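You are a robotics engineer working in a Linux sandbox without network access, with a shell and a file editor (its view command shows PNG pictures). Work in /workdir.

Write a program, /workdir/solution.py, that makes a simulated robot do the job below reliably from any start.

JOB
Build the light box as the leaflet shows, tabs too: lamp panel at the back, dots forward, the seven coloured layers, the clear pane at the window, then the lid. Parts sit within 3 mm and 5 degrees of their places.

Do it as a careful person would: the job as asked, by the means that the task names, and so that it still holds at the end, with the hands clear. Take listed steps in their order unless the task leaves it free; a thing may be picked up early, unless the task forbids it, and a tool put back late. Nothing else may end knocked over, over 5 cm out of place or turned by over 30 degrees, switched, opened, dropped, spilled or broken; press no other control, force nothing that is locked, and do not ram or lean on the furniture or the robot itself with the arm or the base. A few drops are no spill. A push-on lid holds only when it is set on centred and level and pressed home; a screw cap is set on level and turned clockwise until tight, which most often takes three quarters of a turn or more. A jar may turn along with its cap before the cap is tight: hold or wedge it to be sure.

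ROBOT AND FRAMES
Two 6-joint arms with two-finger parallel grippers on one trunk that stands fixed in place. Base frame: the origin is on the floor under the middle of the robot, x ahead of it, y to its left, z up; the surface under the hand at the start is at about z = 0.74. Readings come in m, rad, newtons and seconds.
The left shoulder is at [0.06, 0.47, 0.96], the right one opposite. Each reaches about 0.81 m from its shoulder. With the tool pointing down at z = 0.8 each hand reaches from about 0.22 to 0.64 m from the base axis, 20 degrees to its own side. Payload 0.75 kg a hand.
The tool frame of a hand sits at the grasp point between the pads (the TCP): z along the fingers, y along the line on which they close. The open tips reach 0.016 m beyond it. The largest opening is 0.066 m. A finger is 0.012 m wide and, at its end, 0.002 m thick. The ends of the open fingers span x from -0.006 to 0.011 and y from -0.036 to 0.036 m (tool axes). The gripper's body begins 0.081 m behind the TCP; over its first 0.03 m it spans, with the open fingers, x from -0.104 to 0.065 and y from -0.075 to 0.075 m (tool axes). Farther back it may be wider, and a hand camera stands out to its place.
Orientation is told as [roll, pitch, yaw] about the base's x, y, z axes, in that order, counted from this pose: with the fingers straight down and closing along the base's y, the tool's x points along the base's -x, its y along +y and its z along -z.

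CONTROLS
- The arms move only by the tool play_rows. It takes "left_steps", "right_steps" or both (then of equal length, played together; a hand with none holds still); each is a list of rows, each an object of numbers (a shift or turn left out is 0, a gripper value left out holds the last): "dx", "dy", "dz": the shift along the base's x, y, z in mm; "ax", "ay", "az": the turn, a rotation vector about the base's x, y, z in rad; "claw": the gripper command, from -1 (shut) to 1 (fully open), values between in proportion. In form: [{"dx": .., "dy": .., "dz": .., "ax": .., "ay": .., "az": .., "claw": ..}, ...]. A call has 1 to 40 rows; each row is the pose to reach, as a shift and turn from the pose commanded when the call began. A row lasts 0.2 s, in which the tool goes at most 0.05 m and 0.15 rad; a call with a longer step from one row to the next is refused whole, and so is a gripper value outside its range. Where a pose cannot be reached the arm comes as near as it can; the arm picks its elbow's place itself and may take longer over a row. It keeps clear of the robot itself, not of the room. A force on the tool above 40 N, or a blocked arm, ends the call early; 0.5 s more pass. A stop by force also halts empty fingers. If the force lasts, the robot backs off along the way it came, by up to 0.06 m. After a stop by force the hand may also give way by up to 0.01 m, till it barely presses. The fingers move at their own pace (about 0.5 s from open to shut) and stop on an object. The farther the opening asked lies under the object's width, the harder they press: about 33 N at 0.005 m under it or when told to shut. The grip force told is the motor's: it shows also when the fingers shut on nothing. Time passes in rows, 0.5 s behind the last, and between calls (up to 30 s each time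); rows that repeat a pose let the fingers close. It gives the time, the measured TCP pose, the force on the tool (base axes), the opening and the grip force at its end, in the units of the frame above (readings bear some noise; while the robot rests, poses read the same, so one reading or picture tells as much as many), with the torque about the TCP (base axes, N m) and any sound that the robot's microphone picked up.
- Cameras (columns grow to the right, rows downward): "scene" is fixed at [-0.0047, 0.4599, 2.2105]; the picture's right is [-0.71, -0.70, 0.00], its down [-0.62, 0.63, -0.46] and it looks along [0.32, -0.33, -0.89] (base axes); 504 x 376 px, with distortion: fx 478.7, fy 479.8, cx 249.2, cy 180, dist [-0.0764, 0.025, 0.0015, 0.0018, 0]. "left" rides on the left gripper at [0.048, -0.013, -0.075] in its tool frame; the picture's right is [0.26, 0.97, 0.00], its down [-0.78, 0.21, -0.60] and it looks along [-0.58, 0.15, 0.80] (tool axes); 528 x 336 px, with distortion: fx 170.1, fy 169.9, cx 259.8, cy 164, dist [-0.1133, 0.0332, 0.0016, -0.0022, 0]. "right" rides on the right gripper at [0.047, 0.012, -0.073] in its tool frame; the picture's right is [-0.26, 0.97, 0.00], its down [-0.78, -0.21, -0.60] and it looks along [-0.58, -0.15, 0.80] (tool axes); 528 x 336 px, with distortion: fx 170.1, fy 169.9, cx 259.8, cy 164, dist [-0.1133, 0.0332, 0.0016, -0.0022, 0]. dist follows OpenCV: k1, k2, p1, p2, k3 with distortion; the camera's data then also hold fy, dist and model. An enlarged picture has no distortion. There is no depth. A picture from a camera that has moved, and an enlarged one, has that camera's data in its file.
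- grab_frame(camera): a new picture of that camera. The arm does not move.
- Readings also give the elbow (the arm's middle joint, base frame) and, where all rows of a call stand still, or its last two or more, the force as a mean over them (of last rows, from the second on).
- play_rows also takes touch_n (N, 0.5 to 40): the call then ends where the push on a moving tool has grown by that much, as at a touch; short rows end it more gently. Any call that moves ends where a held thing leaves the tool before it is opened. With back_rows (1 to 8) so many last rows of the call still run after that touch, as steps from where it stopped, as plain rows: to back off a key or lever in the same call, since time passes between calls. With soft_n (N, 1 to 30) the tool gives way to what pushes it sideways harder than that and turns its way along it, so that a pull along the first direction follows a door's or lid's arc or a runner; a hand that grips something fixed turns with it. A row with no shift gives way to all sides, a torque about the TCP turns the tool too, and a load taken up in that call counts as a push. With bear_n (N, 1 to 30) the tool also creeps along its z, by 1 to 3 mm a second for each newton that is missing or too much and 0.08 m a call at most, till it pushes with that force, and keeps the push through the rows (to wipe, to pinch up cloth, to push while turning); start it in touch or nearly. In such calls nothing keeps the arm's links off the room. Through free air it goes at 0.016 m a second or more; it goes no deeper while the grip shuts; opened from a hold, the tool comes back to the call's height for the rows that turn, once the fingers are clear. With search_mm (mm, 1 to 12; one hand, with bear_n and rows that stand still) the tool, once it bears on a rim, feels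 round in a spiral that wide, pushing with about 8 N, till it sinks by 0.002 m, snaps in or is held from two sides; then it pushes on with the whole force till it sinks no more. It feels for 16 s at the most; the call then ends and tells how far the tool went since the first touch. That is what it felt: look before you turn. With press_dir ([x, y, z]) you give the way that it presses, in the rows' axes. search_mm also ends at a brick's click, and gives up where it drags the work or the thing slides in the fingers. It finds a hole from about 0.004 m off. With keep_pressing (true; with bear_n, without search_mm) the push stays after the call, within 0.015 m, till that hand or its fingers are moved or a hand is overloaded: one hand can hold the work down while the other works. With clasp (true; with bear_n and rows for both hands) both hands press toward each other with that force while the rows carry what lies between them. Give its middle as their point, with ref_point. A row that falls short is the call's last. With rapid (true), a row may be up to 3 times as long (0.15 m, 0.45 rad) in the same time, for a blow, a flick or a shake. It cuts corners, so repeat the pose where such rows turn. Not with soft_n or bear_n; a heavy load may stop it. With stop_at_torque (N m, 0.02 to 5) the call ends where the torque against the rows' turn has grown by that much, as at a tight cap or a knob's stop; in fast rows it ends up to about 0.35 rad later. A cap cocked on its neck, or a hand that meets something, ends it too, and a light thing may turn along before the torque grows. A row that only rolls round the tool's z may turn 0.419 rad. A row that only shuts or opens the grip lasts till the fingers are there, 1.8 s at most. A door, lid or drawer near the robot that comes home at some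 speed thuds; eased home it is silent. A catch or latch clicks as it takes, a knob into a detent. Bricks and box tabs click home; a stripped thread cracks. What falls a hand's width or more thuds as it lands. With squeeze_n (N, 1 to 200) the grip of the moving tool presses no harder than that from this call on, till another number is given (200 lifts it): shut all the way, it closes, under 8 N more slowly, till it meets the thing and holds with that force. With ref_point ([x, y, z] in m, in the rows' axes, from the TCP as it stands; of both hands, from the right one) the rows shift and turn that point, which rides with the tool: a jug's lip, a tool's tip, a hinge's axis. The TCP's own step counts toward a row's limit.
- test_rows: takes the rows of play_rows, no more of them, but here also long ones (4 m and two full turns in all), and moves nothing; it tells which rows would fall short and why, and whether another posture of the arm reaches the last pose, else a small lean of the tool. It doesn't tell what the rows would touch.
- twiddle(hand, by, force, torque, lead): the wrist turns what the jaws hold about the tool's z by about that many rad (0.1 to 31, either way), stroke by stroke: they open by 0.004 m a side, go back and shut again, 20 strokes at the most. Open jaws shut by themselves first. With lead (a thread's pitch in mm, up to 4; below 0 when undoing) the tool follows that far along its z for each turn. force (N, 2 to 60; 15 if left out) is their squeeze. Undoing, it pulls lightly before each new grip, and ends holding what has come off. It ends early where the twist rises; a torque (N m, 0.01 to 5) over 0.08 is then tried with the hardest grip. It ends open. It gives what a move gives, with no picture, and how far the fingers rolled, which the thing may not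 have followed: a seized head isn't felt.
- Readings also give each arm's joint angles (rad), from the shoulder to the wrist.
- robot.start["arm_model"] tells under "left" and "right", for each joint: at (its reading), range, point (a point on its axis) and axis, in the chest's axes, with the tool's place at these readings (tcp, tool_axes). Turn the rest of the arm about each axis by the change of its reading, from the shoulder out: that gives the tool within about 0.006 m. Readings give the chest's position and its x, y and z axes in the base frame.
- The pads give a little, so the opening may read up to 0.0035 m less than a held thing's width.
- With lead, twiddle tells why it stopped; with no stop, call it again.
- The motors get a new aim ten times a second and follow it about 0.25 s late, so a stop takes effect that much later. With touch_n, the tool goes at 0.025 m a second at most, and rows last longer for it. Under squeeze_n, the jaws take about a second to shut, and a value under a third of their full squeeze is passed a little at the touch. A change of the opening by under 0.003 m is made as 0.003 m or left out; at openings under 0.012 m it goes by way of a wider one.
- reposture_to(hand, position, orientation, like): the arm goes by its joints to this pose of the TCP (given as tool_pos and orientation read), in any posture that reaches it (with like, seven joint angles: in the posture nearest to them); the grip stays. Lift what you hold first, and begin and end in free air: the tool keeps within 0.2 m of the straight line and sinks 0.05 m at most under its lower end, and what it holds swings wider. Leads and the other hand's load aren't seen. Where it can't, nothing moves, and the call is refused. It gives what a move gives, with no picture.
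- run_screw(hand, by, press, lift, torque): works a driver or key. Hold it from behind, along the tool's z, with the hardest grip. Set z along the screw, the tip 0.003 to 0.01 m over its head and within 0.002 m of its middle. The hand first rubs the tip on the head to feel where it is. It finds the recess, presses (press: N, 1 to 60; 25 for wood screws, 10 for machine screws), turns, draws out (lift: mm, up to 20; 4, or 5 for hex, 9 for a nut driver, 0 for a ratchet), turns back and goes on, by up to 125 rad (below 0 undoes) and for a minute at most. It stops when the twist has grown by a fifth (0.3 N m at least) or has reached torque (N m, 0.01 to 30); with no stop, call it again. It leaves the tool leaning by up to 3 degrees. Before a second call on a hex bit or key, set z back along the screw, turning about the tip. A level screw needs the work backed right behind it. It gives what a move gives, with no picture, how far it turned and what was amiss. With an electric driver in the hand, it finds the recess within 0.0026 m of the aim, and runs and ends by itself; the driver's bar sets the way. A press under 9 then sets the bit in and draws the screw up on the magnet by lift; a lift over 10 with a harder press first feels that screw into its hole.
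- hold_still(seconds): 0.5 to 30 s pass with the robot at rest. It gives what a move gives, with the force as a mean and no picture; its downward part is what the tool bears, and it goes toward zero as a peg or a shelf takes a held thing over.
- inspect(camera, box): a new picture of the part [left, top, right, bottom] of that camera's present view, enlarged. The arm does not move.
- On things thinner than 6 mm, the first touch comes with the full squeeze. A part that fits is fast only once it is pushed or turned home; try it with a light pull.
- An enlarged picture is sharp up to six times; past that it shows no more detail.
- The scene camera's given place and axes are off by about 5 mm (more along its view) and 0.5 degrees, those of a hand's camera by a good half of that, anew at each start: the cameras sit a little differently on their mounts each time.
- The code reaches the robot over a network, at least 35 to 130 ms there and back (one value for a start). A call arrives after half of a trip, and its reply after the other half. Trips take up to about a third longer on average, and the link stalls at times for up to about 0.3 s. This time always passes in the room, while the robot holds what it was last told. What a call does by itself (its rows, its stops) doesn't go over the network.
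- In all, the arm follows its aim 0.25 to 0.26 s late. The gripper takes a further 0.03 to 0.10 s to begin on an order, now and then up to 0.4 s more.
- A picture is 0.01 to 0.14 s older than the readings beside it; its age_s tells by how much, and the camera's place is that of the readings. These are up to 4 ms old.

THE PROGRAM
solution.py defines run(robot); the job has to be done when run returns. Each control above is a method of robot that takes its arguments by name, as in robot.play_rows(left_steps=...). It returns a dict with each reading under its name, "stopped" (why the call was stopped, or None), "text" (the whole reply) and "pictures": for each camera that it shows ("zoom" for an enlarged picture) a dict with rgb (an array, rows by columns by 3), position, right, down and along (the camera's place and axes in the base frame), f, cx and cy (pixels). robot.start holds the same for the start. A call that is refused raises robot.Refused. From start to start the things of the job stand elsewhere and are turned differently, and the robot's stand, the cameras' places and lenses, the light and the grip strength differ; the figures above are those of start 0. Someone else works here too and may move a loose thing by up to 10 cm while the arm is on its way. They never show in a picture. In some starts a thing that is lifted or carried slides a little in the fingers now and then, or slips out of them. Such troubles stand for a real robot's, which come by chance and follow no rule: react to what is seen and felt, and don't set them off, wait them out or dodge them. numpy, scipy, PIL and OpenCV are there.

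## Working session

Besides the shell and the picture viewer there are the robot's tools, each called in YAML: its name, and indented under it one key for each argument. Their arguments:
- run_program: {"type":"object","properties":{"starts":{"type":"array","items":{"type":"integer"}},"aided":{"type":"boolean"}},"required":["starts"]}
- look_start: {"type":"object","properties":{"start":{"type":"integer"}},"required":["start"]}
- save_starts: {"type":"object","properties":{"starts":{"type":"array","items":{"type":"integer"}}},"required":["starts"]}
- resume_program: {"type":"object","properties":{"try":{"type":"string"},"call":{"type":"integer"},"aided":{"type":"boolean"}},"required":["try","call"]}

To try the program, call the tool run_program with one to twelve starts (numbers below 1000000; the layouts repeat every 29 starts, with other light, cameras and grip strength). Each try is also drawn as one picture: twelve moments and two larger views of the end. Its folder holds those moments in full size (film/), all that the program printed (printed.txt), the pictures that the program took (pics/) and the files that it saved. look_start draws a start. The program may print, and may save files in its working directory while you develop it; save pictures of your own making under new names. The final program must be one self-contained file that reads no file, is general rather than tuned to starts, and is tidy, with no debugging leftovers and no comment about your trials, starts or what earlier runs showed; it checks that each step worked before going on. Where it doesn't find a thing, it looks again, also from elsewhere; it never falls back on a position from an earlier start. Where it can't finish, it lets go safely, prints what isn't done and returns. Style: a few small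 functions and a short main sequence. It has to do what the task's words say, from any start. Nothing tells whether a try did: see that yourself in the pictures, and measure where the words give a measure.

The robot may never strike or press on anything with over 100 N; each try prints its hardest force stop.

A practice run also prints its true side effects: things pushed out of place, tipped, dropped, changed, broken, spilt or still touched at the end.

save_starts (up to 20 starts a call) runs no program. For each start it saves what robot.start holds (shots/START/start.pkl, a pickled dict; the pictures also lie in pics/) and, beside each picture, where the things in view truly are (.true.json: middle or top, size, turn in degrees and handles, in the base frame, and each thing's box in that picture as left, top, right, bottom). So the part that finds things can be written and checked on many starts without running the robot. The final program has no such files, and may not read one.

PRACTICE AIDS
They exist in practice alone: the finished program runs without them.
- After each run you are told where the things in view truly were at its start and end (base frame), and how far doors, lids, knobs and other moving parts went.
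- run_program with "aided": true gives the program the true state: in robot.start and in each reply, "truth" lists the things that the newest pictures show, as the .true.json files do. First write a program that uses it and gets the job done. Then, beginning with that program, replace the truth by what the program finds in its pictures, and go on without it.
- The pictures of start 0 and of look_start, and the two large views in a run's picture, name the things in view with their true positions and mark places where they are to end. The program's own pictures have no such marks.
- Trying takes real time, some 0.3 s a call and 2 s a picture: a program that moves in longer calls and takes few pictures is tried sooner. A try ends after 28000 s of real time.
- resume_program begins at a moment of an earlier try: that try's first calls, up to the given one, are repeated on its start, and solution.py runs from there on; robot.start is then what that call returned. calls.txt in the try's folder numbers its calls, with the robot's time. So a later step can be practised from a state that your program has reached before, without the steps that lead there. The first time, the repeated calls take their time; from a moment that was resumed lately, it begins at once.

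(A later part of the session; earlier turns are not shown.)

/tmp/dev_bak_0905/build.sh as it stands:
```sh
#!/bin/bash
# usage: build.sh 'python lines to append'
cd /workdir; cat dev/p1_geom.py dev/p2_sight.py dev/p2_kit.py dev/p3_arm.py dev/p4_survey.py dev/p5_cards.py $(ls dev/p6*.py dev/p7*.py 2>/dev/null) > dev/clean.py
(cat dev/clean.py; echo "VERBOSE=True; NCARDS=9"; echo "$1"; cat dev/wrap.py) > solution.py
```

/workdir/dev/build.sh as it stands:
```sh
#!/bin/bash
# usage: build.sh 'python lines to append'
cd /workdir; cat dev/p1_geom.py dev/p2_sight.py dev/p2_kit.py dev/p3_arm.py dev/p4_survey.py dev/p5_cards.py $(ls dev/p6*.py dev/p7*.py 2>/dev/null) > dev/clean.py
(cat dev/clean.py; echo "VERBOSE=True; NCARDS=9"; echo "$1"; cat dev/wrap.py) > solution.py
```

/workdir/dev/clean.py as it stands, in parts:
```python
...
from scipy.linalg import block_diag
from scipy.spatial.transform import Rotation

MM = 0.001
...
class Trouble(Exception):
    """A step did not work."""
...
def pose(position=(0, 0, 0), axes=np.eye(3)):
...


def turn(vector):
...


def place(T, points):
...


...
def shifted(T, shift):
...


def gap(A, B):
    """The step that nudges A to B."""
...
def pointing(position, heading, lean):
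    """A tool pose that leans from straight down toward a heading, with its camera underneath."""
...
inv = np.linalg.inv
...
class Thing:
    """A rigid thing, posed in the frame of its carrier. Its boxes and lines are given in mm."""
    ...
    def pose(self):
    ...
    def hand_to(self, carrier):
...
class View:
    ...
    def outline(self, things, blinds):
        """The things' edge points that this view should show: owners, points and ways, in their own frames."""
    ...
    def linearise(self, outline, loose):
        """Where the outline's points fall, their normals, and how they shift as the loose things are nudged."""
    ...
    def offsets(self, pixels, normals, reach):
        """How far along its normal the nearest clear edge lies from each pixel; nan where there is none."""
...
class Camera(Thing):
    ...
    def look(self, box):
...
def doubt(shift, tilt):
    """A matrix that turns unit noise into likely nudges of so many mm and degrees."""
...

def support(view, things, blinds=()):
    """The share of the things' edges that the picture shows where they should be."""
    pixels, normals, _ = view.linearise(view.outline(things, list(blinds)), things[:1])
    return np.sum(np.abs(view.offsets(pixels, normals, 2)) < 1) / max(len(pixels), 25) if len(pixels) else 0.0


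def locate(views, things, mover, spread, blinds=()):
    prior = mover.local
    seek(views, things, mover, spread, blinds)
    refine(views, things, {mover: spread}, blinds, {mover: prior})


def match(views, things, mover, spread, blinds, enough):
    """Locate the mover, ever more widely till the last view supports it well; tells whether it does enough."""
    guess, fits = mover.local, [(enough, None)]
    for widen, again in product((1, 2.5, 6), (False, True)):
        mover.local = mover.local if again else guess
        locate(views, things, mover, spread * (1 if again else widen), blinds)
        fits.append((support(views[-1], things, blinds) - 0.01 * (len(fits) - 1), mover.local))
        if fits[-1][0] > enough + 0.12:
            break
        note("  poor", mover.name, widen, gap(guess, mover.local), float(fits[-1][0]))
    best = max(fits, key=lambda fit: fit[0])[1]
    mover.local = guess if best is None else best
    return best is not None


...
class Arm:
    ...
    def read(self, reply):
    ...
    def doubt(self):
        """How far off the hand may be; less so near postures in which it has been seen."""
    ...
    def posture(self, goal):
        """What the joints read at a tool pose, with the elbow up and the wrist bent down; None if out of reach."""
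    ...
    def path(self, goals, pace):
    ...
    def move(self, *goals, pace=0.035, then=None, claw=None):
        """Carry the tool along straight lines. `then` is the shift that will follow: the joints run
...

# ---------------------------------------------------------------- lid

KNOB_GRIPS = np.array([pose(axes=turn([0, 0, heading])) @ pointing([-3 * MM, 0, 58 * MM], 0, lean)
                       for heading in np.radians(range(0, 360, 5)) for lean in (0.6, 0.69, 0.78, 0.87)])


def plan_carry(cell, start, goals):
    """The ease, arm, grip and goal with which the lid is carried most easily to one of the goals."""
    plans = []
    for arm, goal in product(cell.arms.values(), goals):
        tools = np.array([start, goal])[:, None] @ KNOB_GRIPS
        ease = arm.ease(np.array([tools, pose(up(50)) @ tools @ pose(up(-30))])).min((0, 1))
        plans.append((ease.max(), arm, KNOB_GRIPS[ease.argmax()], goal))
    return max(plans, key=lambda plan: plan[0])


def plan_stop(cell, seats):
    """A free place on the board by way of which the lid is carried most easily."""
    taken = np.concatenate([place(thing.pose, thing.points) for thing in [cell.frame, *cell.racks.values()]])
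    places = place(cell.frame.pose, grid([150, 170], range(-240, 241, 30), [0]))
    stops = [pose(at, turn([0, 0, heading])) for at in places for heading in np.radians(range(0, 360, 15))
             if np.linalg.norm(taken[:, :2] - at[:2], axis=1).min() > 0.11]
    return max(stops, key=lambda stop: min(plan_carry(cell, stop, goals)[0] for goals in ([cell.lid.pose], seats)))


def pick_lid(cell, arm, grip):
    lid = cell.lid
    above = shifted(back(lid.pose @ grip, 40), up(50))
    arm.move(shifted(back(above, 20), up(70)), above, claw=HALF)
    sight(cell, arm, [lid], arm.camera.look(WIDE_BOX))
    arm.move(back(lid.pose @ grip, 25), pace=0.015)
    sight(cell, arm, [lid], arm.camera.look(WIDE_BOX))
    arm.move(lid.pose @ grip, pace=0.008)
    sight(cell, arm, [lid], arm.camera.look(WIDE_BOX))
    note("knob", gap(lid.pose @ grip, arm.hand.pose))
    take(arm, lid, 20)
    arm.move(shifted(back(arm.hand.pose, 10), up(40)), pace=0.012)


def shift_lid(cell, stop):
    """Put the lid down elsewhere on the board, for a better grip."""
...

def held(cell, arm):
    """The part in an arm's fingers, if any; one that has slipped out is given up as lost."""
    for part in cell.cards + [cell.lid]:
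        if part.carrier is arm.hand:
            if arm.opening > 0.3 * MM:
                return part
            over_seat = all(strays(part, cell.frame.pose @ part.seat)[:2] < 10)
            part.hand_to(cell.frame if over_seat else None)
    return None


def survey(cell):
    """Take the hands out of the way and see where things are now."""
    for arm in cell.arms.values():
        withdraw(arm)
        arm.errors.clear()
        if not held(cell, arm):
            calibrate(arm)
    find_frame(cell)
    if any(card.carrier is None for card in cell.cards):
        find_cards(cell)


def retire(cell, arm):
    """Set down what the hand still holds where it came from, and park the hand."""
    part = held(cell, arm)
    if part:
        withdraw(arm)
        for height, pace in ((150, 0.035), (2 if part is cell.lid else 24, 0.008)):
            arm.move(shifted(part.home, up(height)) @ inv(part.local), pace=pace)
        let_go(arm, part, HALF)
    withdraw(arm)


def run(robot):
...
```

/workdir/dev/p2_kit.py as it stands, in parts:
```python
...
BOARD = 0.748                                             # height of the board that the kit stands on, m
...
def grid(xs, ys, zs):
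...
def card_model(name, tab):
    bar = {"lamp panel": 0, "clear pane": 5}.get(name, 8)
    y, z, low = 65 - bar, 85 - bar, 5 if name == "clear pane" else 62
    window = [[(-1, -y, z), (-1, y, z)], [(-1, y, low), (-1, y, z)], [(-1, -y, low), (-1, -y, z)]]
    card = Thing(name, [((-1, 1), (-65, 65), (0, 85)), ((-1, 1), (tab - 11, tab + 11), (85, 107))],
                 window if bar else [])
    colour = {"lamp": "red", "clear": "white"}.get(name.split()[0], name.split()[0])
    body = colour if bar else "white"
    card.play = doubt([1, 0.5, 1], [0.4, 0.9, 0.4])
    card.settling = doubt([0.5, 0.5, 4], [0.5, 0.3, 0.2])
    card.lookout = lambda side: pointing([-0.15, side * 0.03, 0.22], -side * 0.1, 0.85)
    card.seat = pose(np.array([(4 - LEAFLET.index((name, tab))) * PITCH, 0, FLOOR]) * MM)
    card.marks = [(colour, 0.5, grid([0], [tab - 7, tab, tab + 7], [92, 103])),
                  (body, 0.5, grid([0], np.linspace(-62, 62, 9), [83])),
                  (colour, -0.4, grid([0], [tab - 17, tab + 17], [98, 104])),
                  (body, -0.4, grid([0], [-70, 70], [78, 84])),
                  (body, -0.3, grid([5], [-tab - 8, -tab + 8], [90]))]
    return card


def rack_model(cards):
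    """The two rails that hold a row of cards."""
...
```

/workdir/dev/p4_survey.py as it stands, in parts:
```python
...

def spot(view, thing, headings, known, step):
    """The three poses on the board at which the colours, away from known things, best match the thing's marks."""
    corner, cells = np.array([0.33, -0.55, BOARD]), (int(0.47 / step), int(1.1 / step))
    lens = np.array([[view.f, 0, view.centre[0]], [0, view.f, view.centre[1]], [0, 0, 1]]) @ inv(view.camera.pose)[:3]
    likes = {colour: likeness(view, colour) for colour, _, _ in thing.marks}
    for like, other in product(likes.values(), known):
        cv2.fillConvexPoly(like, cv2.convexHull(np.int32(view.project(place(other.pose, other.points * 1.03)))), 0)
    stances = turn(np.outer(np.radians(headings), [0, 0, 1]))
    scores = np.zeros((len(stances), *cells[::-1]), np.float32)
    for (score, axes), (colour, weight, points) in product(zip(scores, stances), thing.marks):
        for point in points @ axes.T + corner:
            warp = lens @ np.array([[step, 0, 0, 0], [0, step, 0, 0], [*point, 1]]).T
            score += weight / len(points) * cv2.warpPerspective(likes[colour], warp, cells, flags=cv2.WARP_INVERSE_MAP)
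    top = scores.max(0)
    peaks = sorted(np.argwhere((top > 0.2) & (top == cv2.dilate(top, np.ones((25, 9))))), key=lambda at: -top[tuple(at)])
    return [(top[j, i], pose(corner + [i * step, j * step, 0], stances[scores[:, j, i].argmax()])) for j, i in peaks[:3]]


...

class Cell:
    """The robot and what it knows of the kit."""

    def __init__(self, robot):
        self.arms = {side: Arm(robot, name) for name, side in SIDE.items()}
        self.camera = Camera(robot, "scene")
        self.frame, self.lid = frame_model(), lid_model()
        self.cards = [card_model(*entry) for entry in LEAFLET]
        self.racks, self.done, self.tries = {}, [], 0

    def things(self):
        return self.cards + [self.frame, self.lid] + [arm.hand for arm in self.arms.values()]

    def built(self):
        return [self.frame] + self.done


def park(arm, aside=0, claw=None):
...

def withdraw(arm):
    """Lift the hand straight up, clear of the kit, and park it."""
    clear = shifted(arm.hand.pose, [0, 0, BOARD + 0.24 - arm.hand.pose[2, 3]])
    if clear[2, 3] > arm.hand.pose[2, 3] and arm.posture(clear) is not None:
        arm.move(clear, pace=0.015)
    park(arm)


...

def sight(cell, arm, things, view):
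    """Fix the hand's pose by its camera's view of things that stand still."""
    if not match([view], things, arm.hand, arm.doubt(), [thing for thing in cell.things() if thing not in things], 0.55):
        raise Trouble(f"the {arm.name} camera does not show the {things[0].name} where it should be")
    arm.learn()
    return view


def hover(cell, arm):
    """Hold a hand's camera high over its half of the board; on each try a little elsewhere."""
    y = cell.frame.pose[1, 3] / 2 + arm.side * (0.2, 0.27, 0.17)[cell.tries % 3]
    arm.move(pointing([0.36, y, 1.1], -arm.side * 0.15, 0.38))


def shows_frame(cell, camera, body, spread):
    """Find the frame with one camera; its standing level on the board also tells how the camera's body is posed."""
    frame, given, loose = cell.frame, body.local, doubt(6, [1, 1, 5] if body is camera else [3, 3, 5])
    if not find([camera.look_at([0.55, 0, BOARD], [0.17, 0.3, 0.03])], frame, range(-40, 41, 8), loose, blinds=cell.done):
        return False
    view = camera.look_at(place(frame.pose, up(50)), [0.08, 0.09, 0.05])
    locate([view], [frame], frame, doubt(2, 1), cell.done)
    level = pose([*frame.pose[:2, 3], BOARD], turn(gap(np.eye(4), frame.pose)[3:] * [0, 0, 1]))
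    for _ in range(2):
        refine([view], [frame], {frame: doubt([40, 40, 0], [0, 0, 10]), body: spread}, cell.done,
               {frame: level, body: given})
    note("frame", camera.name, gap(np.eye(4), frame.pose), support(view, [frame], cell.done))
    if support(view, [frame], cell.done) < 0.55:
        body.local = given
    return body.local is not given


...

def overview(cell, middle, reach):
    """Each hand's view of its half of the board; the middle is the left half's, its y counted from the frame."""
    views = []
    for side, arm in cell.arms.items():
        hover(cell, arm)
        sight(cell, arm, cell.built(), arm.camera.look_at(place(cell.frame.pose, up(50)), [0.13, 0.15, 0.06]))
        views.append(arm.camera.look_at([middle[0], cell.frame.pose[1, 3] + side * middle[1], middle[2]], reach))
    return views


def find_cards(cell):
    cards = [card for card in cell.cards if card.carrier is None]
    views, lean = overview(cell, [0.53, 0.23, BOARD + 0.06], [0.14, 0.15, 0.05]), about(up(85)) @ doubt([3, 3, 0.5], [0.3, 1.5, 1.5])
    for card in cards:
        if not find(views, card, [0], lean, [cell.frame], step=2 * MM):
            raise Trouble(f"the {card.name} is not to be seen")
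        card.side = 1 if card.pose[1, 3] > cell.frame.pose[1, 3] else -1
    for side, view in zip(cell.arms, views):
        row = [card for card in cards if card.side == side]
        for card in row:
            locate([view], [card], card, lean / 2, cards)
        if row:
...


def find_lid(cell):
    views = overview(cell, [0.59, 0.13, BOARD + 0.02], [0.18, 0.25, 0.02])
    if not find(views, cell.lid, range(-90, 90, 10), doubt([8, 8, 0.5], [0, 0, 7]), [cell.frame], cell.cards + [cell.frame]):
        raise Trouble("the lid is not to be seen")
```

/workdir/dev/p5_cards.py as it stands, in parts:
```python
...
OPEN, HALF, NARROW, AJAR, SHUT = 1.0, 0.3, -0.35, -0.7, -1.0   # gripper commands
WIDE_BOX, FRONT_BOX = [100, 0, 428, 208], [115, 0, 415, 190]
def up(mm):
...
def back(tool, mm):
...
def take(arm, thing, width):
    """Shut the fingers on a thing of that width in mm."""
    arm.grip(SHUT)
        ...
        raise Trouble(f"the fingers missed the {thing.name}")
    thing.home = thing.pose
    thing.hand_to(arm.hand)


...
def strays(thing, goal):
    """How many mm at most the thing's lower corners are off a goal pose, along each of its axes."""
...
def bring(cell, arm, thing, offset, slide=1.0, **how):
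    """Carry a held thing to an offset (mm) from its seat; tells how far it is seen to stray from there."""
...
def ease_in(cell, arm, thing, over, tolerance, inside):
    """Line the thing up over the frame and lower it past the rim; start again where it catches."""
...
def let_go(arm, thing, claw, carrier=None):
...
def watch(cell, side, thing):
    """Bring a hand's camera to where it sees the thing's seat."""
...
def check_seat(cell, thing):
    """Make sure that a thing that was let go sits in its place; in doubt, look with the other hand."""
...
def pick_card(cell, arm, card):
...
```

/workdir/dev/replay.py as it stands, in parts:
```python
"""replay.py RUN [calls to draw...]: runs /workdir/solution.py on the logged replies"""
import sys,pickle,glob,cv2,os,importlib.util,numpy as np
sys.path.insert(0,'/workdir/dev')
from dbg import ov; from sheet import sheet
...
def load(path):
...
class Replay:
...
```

View /tmp/a.png

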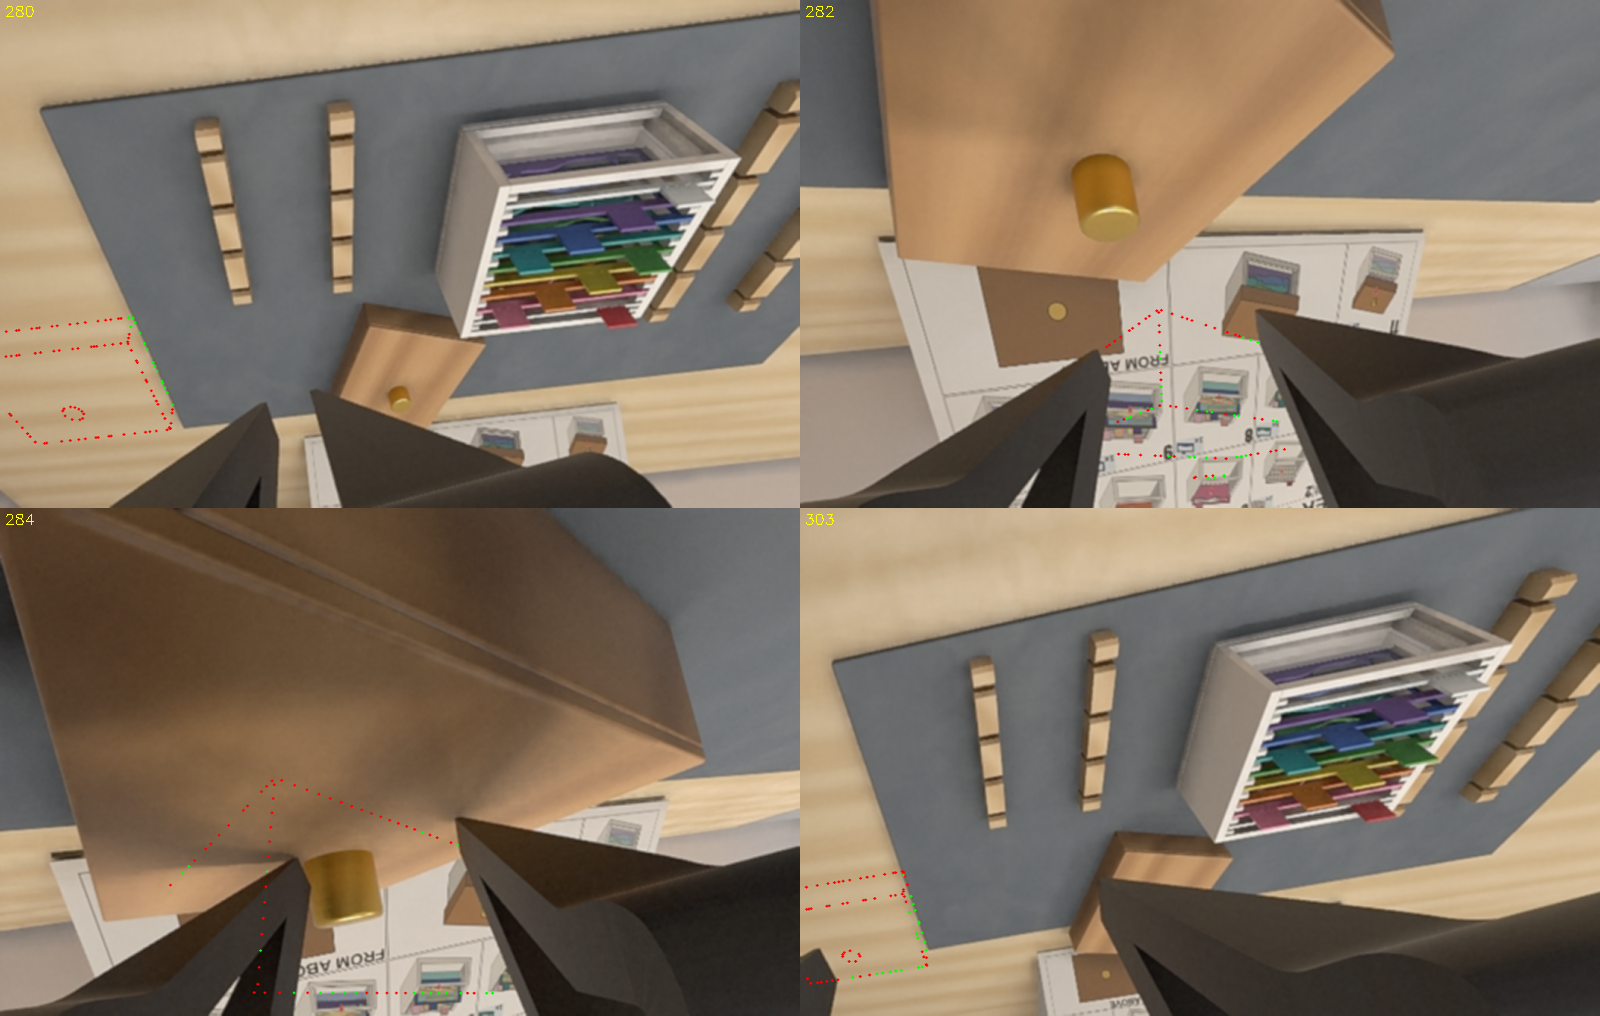

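```bash
cd /workdir/dev && python - <<'EOF'
def sub(f,a,b,n=1):
    s=open(f).read(); assert a in s,(f,a); open(f,'w').write(s.replace(a,b,n))
sub('p1_geom.py','from scipy.spatial','from scipy.ndimage import maximum_filter\nfrom scipy.spatial')
s=open('p2_sight.py').read()
a=s.index('def support'); b=s.index('def locate')
s=s[:a]+'''def support(views, things, blinds=()):
    """The share of the things' edges that the pictures show where they should be."""
    hits = []
    for view in views:
        pixels, normals, _ = view.linearise(view.outline(things, list(blinds)), things[:1])
        hits += list(np.abs(view.offsets(pixels, normals, 2)) < 1) if len(pixels) else []
    return sum(hits) / max(len(hits), 25)


'''+s[b:]
s=s.replace('support(views[-1], ','support(views[-1:], ')
open('p2_sight.py','w').write(s)
import re
for f in ('p4_survey.py','p5_cards.py','wrap.py'):
    s=open(f).read(); s=re.sub(r'support\((view|v), ',r'support([\1], ',s); open(f,'w').write(s)
s=open('p4_survey.py').read()
a=s.index('    top = scores.max(0)'); b=s.index('class Cell')
s=s[:a]+'''    peaks = np.argwhere((scores > 0.25) & (scores == maximum_filter(scores, (5, 21, 9))))
    return [(scores[k, j, i], pose(corner + [i * step, j * step, 0], stances[k]))
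            for k, j, i in sorted(peaks, key=lambda at: -scores[tuple(at)])[:4]]


def find(views, thing, headings, spread, enough, known=(), blinds=(), step=4 * MM):
    """Stand the thing where its colours and edges match best; tells whether the edges do so enough."""
    fits = [(0, 0, thing.local)]
    for view in views:
        for score, thing.local in spot(view, thing, headings, known, step):
            locate(views, [thing], thing, spread, blinds)
            fits.append((score, support(views, [thing], blinds), thing.local))
    note("find", thing.name, *[f"{a:.2f}/{b:.2f}" for a, b, _ in sorted(fits, key=lambda fit: -fit[0] * fit[1])[:3]])
    colours, edges, thing.local = max(fits, key=lambda fit: fit[0] * fit[1])
    note("  at", gap(np.eye(4), thing.pose))
    return colours > 0.4 and edges > enough


'''+s[b:]
s=s.replace('''def spot(view, thing, headings, known, step):
    """The three poses''','''def spot(view, thing, headings, known, step):
    """A few poses''')
s=s.replace('range(-40, 41, 8), loose, blinds','range(-40, 41, 8), loose, 0.5, blinds')
s=s.replace('find(views, card, [0], lean, [cell.frame], step','find(views, card, [0], lean, 0.4, [cell.frame], step')
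s=s.replace('''def hover(cell, arm):''','''def hover(cell, arm, lean=0.38):''').replace('''-arm.side * 0.15, 0.38))''','''-arm.side * 0.15, lean), claw=None if cell.held(arm) else OPEN)''')
s=s.replace('def overview(cell, middle, reach):','def overview(cell, lean, middle, reach):').replace('''        hover(cell, arm)
        sight(''','''        hover(cell, arm, lean)
        sight(''').replace('overview(cell, [0.53','overview(cell, 0.38, [0.53')
a=s.index('def find_lid')
s=s[:a]+'''def find_lid(cell):
    views = overview(cell, (0.58, 0.66, 0.45)[cell.tries % 3], [0.61, 0.1, BOARD + 0.02], [0.2, 0.28, 0.02])
    others = [thing for thing in cell.things() if thing is not cell.lid]
    if not find(views, cell.lid, range(-90, 90, 10), doubt([8, 8, 0.5], [0, 0, 7]), 0.65, [cell.frame], others):
        raise Trouble("the lid is not to be seen")
'''
s=s.replace('''    def built(self):''','''    def held(self, arm):
        return next((part for part in self.cards + [self.lid] if part.carrier is arm.hand), None)

    def built(self):''')
s=s.replace('''def sight(cell, arm, things, view):''','''def sight(cell, arm, things, view, enough=0.55):''').replace('if thing not in things], 0.55):','if thing not in things], enough):')
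open('p4_survey.py','w').write(s)
sub('p2_kit.py','''[(colour, 0.5, grid([0], [tab - 7, tab, tab + 7], [92, 103])),
                  (body, 0.5, grid(''','''[(colour, 0.7, grid([0], [tab - 7, tab, tab + 7], [92, 103])),
                  (body, 0.3, grid(''')
sub('p2_kit.py','''                  (body, -0.4, grid([0], [-70, 70], [78, 84])),
                  (body, -0.3,''','''                  (body, -0.3, grid([0], [-70, 70], [78, 84])),
                  (body, -0.2,''')
open('p6_lid.py','w').write('''

# ---------------------------------------------------------------- lid

KNOB_GRIPS = np.array([pose(axes=turn([0, 0, heading])) @ pointing([-3 * MM, 0, 58 * MM], 0, lean)
                       for heading in np.radians(range(0, 360, 5)) for lean in (0.6, 0.69, 0.78, 0.87)])


def lid_ease(arm, poses, grips):
    """How easily the arm holds the lid at, and a little over, each of the poses with each of the grips."""
    tools = np.array(poses)[:, None] @ np.array(grips)
    return arm.ease(np.array([tools, pose(up(50)) @ tools @ pose(up(-30))])).min(0)


def lid_seats(cell):
    return [cell.frame.pose @ cell.lid.seat @ pose(axes=turn([0, 0, heading])) for heading in (0, np.pi)]


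def plan_carry(cell, start, goals):
    """The ease, arm and grip with which the lid is carried most easily from the start to one of the goals."""
    plans = []
    for arm in cell.arms.values():
        ease = np.minimum(lid_ease(arm, [start], KNOB_GRIPS)[0], lid_ease(arm, goals, KNOB_GRIPS).max(0))
        plans.append((ease.max(), arm, KNOB_GRIPS[ease.argmax()]))
    return max(plans, key=lambda plan: plan[0])


def free_places(cell):
    """Poses of the lid on free parts of the board behind the frame."""
    taken = np.concatenate([place(thing.pose, thing.points) for thing in [cell.frame, *cell.racks.values()]])
    spots = [at for at in grid([645, 665], range(-270, 271, 30), [BOARD / MM])
             if np.linalg.norm(taken[:, :2] - at[:2], axis=1).min() > 0.11]
    return [pose(at, turn([0, 0, heading])) for at in spots for heading in np.radians(range(0, 360, 15))]


def pick_lid(cell, lid):
    """Take the lid by its knob, with a grip that will do for the frame or else for a place nearer by."""
    find_lid(cell)
    for arm in cell.arms.values():
        park(arm)
    ease, arm, grip = plan_carry(cell, lid.pose, lid_seats(cell))
    note("ease", ease)
    if ease < 0.4:
        ease, arm, grip = plan_carry(cell, lid.pose, [lid.pose])
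    above = shifted(back(lid.pose @ grip, 40), up(50))
    arm.move(shifted(back(above, 20), up(70)), above, claw=HALF)
    for short, pace in ((25, 0.015), (0, 0.008)):
        sight(cell, arm, [lid], arm.camera.look(WIDE_BOX), 0.65)
        arm.move(back(lid.pose @ grip, short), pace=pace)
    sight(cell, arm, [lid], arm.camera.look(WIDE_BOX))
    note("knob", gap(lid.pose @ grip, arm.hand.pose))
    take(arm, lid, 20)
    arm.move(shifted(back(arm.hand.pose, 10), up(40)), pace=0.012)


def shift_lid(cell, arm, lid):
    """Put the lid down where it can be taken with a better grip."""
    places, seats = free_places(cell), lid_seats(cell)
    eases = lid_ease(arm, places, [inv(lid.local)])[:, 0]
    _, stop = max(zip(eases, places), key=lambda way: min(way[0], plan_carry(cell, way[1], seats)[0]))
    for height, pace in ((60, 0.02), (-4, 0.008)):
        arm.move(shifted(stop, up(height)) @ inv(lid.local), pace=pace)
    let_go(arm, lid, HALF)


def put_lid_on(cell, arm, lid):
    clear = shifted(back(arm.hand.pose, 30), [0, 0, BOARD + 0.16 - lid.pose[2, 3]])
    arm.move(clear)
    watch(cell, -arm.side, lid)
    bring(cell, arm, lid, [0, 0, 65], 5)
    bring(cell, arm, lid, [0, 0, 35], 1.5, pace=0.01)
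    ease_in(cell, arm, lid, [0, 0, 13], [1.3, 1.3, 3.5], [0, 0, -3])
    let_go(arm, lid, HALF, cell.frame)


def fit_lid(cell, lid):
    for arm in cell.arms.values():
        withdraw(arm)
    for _ in range(3):
        if lid.carrier is None:
            pick_lid(cell, lid)
        if lid.carrier is not cell.frame:
            arm = cell.arms[lid.side]
            eases = lid_ease(arm, lid_seats(cell), [inv(lid.local)])
            lid.seat = inv(cell.frame.pose) @ lid_seats(cell)[eases.argmax()]
            note("eases", eases.max())
            (put_lid_on if eases.max() > 0.3 else shift_lid)(cell, arm, lid)
        if lid.carrier is cell.frame:
            return check_seat(cell, lid)
    raise Trouble("the lid cannot be taken in a grip that reaches the frame")
''')
sub('p5_cards.py','thing.home = thing.pose\n','thing.home, thing.side = thing.pose, arm.side\n')
s=open('p7_main.py').read()
a=s.index('def held'); b=s.index('def survey')
s=s[:a]+'''def recover(cell, arm):
    """Give up a part that has slipped out of the fingers, and take the hand out of the way."""
    part = cell.held(arm)
    if part and arm.opening < 0.3 * MM:
        over_seat = all(strays(part, cell.frame.pose @ part.seat)[:2] < 10)
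        part.hand_to(cell.frame if over_seat else None)
    withdraw(arm)


'''+s[b:]
s=s.replace('''        withdraw(arm)
        arm.errors.clear()
        if not held(cell, arm):''','''        recover(cell, arm)
        arm.errors.clear()
        if not cell.held(arm):''').replace('''    part = held(cell, arm)
    if part:
        withdraw(arm)
''','''    recover(cell, arm)
    part = cell.held(arm)
    if part:
''').replace('''        let_go(arm, part, HALF)
    withdraw(arm)''','''        let_go(arm, part, HALF)
        withdraw(arm)''')
open('p7_main.py','w').write(s)
EOF
./build.sh "VERBOSE=False; NCARDS=9"; cd /workdir; for s in 31 32 58 59 60 61 62 63 64 65 88 92; do echo -n "$s "; python - <<EOF
import sys,glob; sys.path[:0]=['/workdir/dev']
from replay import *
d=glob.glob('/workdir/runs/022_start$s')[0]; S=load('/workdir/solution.py'); R=Replay(d,14); out=[]
def note(*a):
    if a[0]=='find' and a[1]!='frame': out.append(a[1][:2]+' '+'|'.join(x.replace('0.','') for x in a[2:4]))
S.note=note
try: S.run(R)
except End: pass
print(' '.join(out))
EOF
done
cat > /tmp/t6.py <<'EOF'
import sys,glob,pickle,json; sys.path[:0]=['/workdir/dev']
from clean import *
class R: start=pickle.load(open('/workdir/shots/0/start.pkl','rb'))
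rng=np.random.default_rng(0); out=[]
for n in list(range(20))*2:
    tr=json.load(open(f'/workdir/shots/{n}/pics/000_scene.true.json')); tr=tr if isinstance(tr,list) else tr.get('things') or list(tr.values())[0]
    g=lambda k:[t for t in tr if k in t['name']][0]
    cell=Cell(R); fy=g('box frame')['centre'][1]; cell.frame.local=pose([.495,fy,BOARD]); L=g('light box lid')
    for side,xs in ((1,(.45,.61)),(-1,(.43,.535))): cell.racks[side]=rack_model([Thing('',local=pose([x,fy+side*.205,BOARD])) for x in xs])
    d=[0,0] if len(out)<20 else rng.uniform([0,-.05],[.05,.05])
    lid=pose([*(L['centre'][:2]+np.array(d)),BOARD],turn([0,0,np.radians(L['yaw']+90)])); e,arm,grip=plan_carry(cell,lid,lid_seats(cell)); s=f"{lid[0,3]:.2f}:{e:.2f}"
    if e<.4:
        e,arm,grip=plan_carry(cell,lid,[lid]); P=free_places(cell); E=lid_ease(arm,P,[grip])[:,0]
        v=[(min(a,plan_carry(cell,p,lid_seats(cell))[0])) for a,p in zip(E,P)]; k=np.argmax(v); s+=f"(>{e:.2f} {v[k]:.2f} y{P[k][1,3]:.2f} {arm.name[0]}{'' if arm.posture(lid@grip) is not None else ' X'})"
    out.append(s)
print(*out)
EOF
time python /tmp/t6.py
```

```text
31 la 80/63|31/84 pi 97/89|63/81 or 89/91|57/79 ye 94/86|48/73 gr 96/89|52/75 te 96/88|65/91 bl 95/85|37/55 pu 97/94|37/53 cl 98/80|67/41
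32 la 73/70|30/87 pi 97/87|59/74 or 91/91|56/79 ye 94/86|49/76 gr 97/85|57/79 te 93/89|64/68 bl 96/90|46/53 pu 97/96|37/50 cl 98/87|67/51
58 la 77/55|28/79 pi 98/95|57/76 or 91/91|58/86 ye 95/81|45/69 gr 97/97|51/72 te 96/86|64/68 bl 94/84|51/44 pu 97/97|38/49 cl 96/84|63/55
59 la 80/69|29/80 pi 98/73|65/75 or 93/89|58/79 ye 94/81|43/72 gr 97/88|56/81 te 95/90|63/62 bl 91/87|48/42 pu 96/96|35/53 cl 98/87|67/40
60 la 72/52|30/82 pi 97/88|65/77 or 92/88|53/81 ye 93/90|51/74 gr 96/85|59/75 te 94/94|65/57 bl 93/84|26/76 pu 97/95|36/52 cl 97/80|64/44
61 la 78/74|29/87 pi 97/91|56/78 or 94/88|57/77 ye 94/87|48/73 gr 96/88|60/81 te 95/87|67/63 bl 97/91|44/54 pu 94/89|35/48 cl 98/89|63/51
62 
63 
64 la 71/65|29/79 pi 98/90|56/71 or 90/80|56/81 ye 93/77|39/65 gr 97/85|50/78 te 89/82|61/62 bl 97/92|45/47 pu 94/82|42/47 cl 97/85|65/43
65 la 74/60|28/81 pi 97/89|52/74 or 90/93|62/81 ye 94/81|47/78 gr 96/96|45/77 te 96/90|62/89 bl 97/81|48/45 pu 95/96|35/50 cl 95/83|63/51
88 la 76/58|29/87 pi 98/87|56/75 or 92/88|60/76 ye 93/86|48/74 gr 96/97|60/80 te 95/92|65/54 bl 96/87|42/51 pu 94/89|37/47 cl 96/91|63/53
92 
0.66:0.59 0.64:0.69 0.66:0.65 0.67:0.09(>0.37 0.70 y-0.27 r) 0.67:0.36(>0.39 0.71 y-0.27 r) 0.67:0.46 0.65:0.67 0.66:0.52 0.66:0.63 0.62:0.72 0.66:0.58 0.66:0.58 0.63:0.54 0.66:0.57 0.64:0.69 0.64:0.69 0.67:0.59 0.67:0.45 0.66:0.63 0.70:0.46 0.69:0.52 0.64:0.76 0.70:0.41 0.70:-0.17(>-0.17 0.70 y-0.27 r X) 0.70:-0.17(>-0.17 0.71 y-0.27 r X) 0.71:0.39(>0.39 0.68 y-0.27 r) 0.69:0.59 0.69:0.46 0.70:0.45 0.64:0.69 0.66:0.65 0.69:0.42 0.66:0.45 0.71:0.07(>0.07 0.68 y-0.27 r X) 0.67:0.57 0.67:0.61 0.67:0.53 0.69:0.39(>0.40 0.69 y-0.27 r) 0.68:0.46 0.75:0.20(>0.20 0.69 y-0.27 r)
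real	0m6.226s
user	0m6.287s
sys	0m0.124s
```

```bash
cd /workdir/dev && python - <<'EOF'
def sub(f,a,b,n=1):
    s=open(f).read(); assert a in s,(f,a); open(f,'w').write(s.replace(a,b,n))
sub('p4_survey.py','''    for card in cards:
        if not find(views, card, [0], lean, 0.4, [cell.frame], step=2 * MM):''','''    for k, card in reversed(list(enumerate(cards))):
        if not find(views, card, [0], lean, 0.5, [cell.frame], cards[k + 1:], 2 * MM):''')
sub('p6_lid.py','''    spots = [at for at in grid([645, 665], range(-270, 271, 30), [BOARD / MM])
''','''    middle = [0, np.mean([rack.pose[1, 3] for rack in cell.racks.values()]), BOARD]
    spots = [at for at in grid([645, 665], range(-240, 241, 30), [0]) + middle
''')
EOF
cat > /tmp/exp_main.py <<'EOF'
def run(robot):
    cell = Cell(robot); survey(cell)
    for k,(card,sq) in enumerate(((cell.cards[0],2),(cell.cards[1],1))):
        arm=cell.arms[card.side]; mv=arm.move; n=[0]
        def move(*g,**kw):
            if card.carrier is arm.hand:
                n[0]+=1
                if n[0]==2: robot.play_rows(**{arm.name+'_steps':[{'claw':-1}]*2},squeeze_n=sq) if False else None
                if n[0]==2:
                    st=gap(np.eye(4),np.eye(4)); robot.play_rows(**{arm.name+'_steps':[{'claw':-1}]*2},squeeze_n=sq)
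            mv(*g,**kw)
        arm.move=move
        try: pick_card(cell,arm,card)
        except Trouble as t: print(t)
        arm.move=mv
        r=robot.play_rows(**{arm.name+'_steps':[{'claw':-1}]*2}); print(r[arm.name+'_grip_force'],r[arm.name+'_opening'])
        arm.camera.look(WIDE_BOX); cell.arms[-arm.side].camera.look([0,0,528,336])
EOF
./build.sh "VERBOSE=False; $(cat /tmp/exp_main.py)"; cd /workdir; python -c "import solution"
```

```text
Traceback (most recent call last):
  File "<string>", line 1, in <module>
    import solution
  File "/workdir/solution.py", line 1023
    VERBOSE=False; def run(robot):
                   ^^^
SyntaxError: expected ':'
```

run_program:
  starts: [30]
  aided: true

```text
start 30: the program crashed; ended at 0 s after 0 calls; force stops 0; side effects: none; picture: runs/023_start30/film.png
truly, at the start (base frame, m): clear pane middle [0.432, -0.175, 0.801], turned -90.0 degrees; purple landscape layer middle [0.492, 0.235, 0.801], turned -90.0 degrees; blue landscape layer middle [0.465, -0.175, 0.801], turned -90.0 degrees; teal landscape layer middle [0.452, 0.235, 0.801], turned -90.0 degrees; green landscape layer middle [0.502, -0.175, 0.801], turned -90.0 degrees; yellow landscape layer middle [0.572, 0.235, 0.801], turned -90.0 degrees; orange landscape layer middle [0.532, 0.235, 0.801], turned -90.0 degrees; pink landscape layer middle [0.537, -0.175, 0.801], turned -90.0 degrees; white lamp panel middle [0.612, 0.235, 0.801], turned -90.0 degrees; wooden light box lid middle [0.635, -0.175, 0.776], turned -90.0 degrees; white light box frame middle [0.495, 0.03, 0.794], turned -90.0 degrees; slate project board middle [0.565, 0.03, 0.755], turned -90.0 degrees
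truly, at the end (base frame, m): clear pane middle [0.432, -0.175, 0.801], turned -90.0 degrees; purple landscape layer middle [0.492, 0.235, 0.801], turned -90.0 degrees; blue landscape layer middle [0.465, -0.175, 0.801], turned -90.0 degrees; teal landscape layer middle [0.452, 0.235, 0.801], turned -90.0 degrees; green landscape layer middle [0.502, -0.175, 0.801], turned -90.0 degrees; yellow landscape layer middle [0.572, 0.235, 0.801], turned -90.0 degrees; orange landscape layer middle [0.532, 0.235, 0.801], turned -90.0 degrees; pink landscape layer middle [0.537, -0.175, 0.801], turned -90.0 degrees; white lamp panel middle [0.612, 0.235, 0.801], turned -90.0 degrees; wooden light box lid middle [0.635, -0.175, 0.776], turned -90.0 degrees; white light box frame middle [0.495, 0.03, 0.794], turned -90.0 degrees; slate project board middle [0.565, 0.03, 0.755], turned -90.0 degrees
Traceback (most recent call last):
  File "solution.py", line 1023
    VERBOSE=False; def run(robot):
                   ^^^
SyntaxError: expected ':'
```

```bash
cd /workdir/dev && ls -la && cat build.sh && wc -l p*.py wrap.py && ./build.sh 'VERBOSE=False; NCARDS=9' && cd .. && python -c "import solution; print('ok')"
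```

```text
total 216
drwxr-xr-x 2 agent agent  4096 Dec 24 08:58 .
drwxr-xr-x 7 agent agent  4096 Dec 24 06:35 ..
-rw-r--r-- 1 agent agent  2669 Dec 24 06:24 base.py
-rw-r--r-- 1 agent agent  1278 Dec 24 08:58 bias.py
-rwxr-xr-x 1 agent agent   311 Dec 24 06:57 build.sh
-rw-r--r-- 1 agent agent 48876 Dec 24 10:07 clean.py
-rw-r--r-- 1 agent agent  2120 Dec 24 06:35 collect.py
-rw-r--r-- 1 agent agent   486 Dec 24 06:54 dbg.py
-rw-r--r-- 1 agent agent  2659 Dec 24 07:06 dims.py
-rw-r--r-- 1 agent agent  2915 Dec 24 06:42 fing.py
-rw-r--r-- 1 agent agent  2420 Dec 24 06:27 geo.py
-rw-r--r-- 1 agent agent   813 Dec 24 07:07 joints.py
-rw-r--r-- 1 agent agent  1902 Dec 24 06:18 kin.py
-rw-r--r-- 1 agent agent   206 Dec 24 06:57 mock.py
-rw-r--r-- 1 agent agent  9777 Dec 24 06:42 old_solution.py
-rw-r--r-- 1 agent agent  1331 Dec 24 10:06 p1_geom.py
-rw-r--r-- 1 agent agent  4293 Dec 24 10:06 p2_kit.py
-rw-r--r-- 1 agent agent 13448 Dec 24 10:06 p2_sight.py
-rw-r--r-- 1 agent agent  8329 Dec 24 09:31 p3_arm.py
-rw-r--r-- 1 agent agent  8441 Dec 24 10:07 p4_survey.py
-rw-r--r-- 1 agent agent  7111 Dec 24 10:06 p5_cards.py
-rw-r--r-- 1 agent agent  4042 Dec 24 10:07 p6_lid.py
-rw-r--r-- 1 agent agent  1881 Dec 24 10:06 p7_main.py
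-rw-r--r-- 1 agent agent   747 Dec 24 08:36 pics.py
-rw-r--r-- 1 agent agent  1915 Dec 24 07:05 replay.py
-rw-r--r-- 1 agent agent   434 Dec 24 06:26 sheet.py
-rw-r--r-- 1 agent agent   876 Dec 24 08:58 slides.py
-rw-r--r-- 1 agent agent   606 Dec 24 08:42 sumry.py
-rw-r--r-- 1 agent agent   622 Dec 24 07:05 truth.py
-rw-r--r-- 1 agent agent  4729 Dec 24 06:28 vis0.py
-rw-r--r-- 1 agent agent  2049 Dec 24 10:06 wrap.py
#!/bin/bash
# usage: build.sh 'python lines to append'
cd /workdir; cat dev/p1_geom.py dev/p2_sight.py dev/p2_kit.py dev/p3_arm.py dev/p4_survey.py dev/p5_cards.py $(ls dev/p6*.py dev/p7*.py 2>/dev/null) > dev/clean.py
(cat dev/clean.py; echo "VERBOSE=True; NCARDS=9"; echo "$1"; cat dev/wrap.py) > solution.py
   53 p1_geom.py
   89 p2_kit.py
  251 p2_sight.py
  155 p3_arm.py
  166 p4_survey.py
  160 p5_cards.py
   91 p6_lid.py
   56 p7_main.py
   15 pics.py
   42 wrap.py
 1078 total
ok
```

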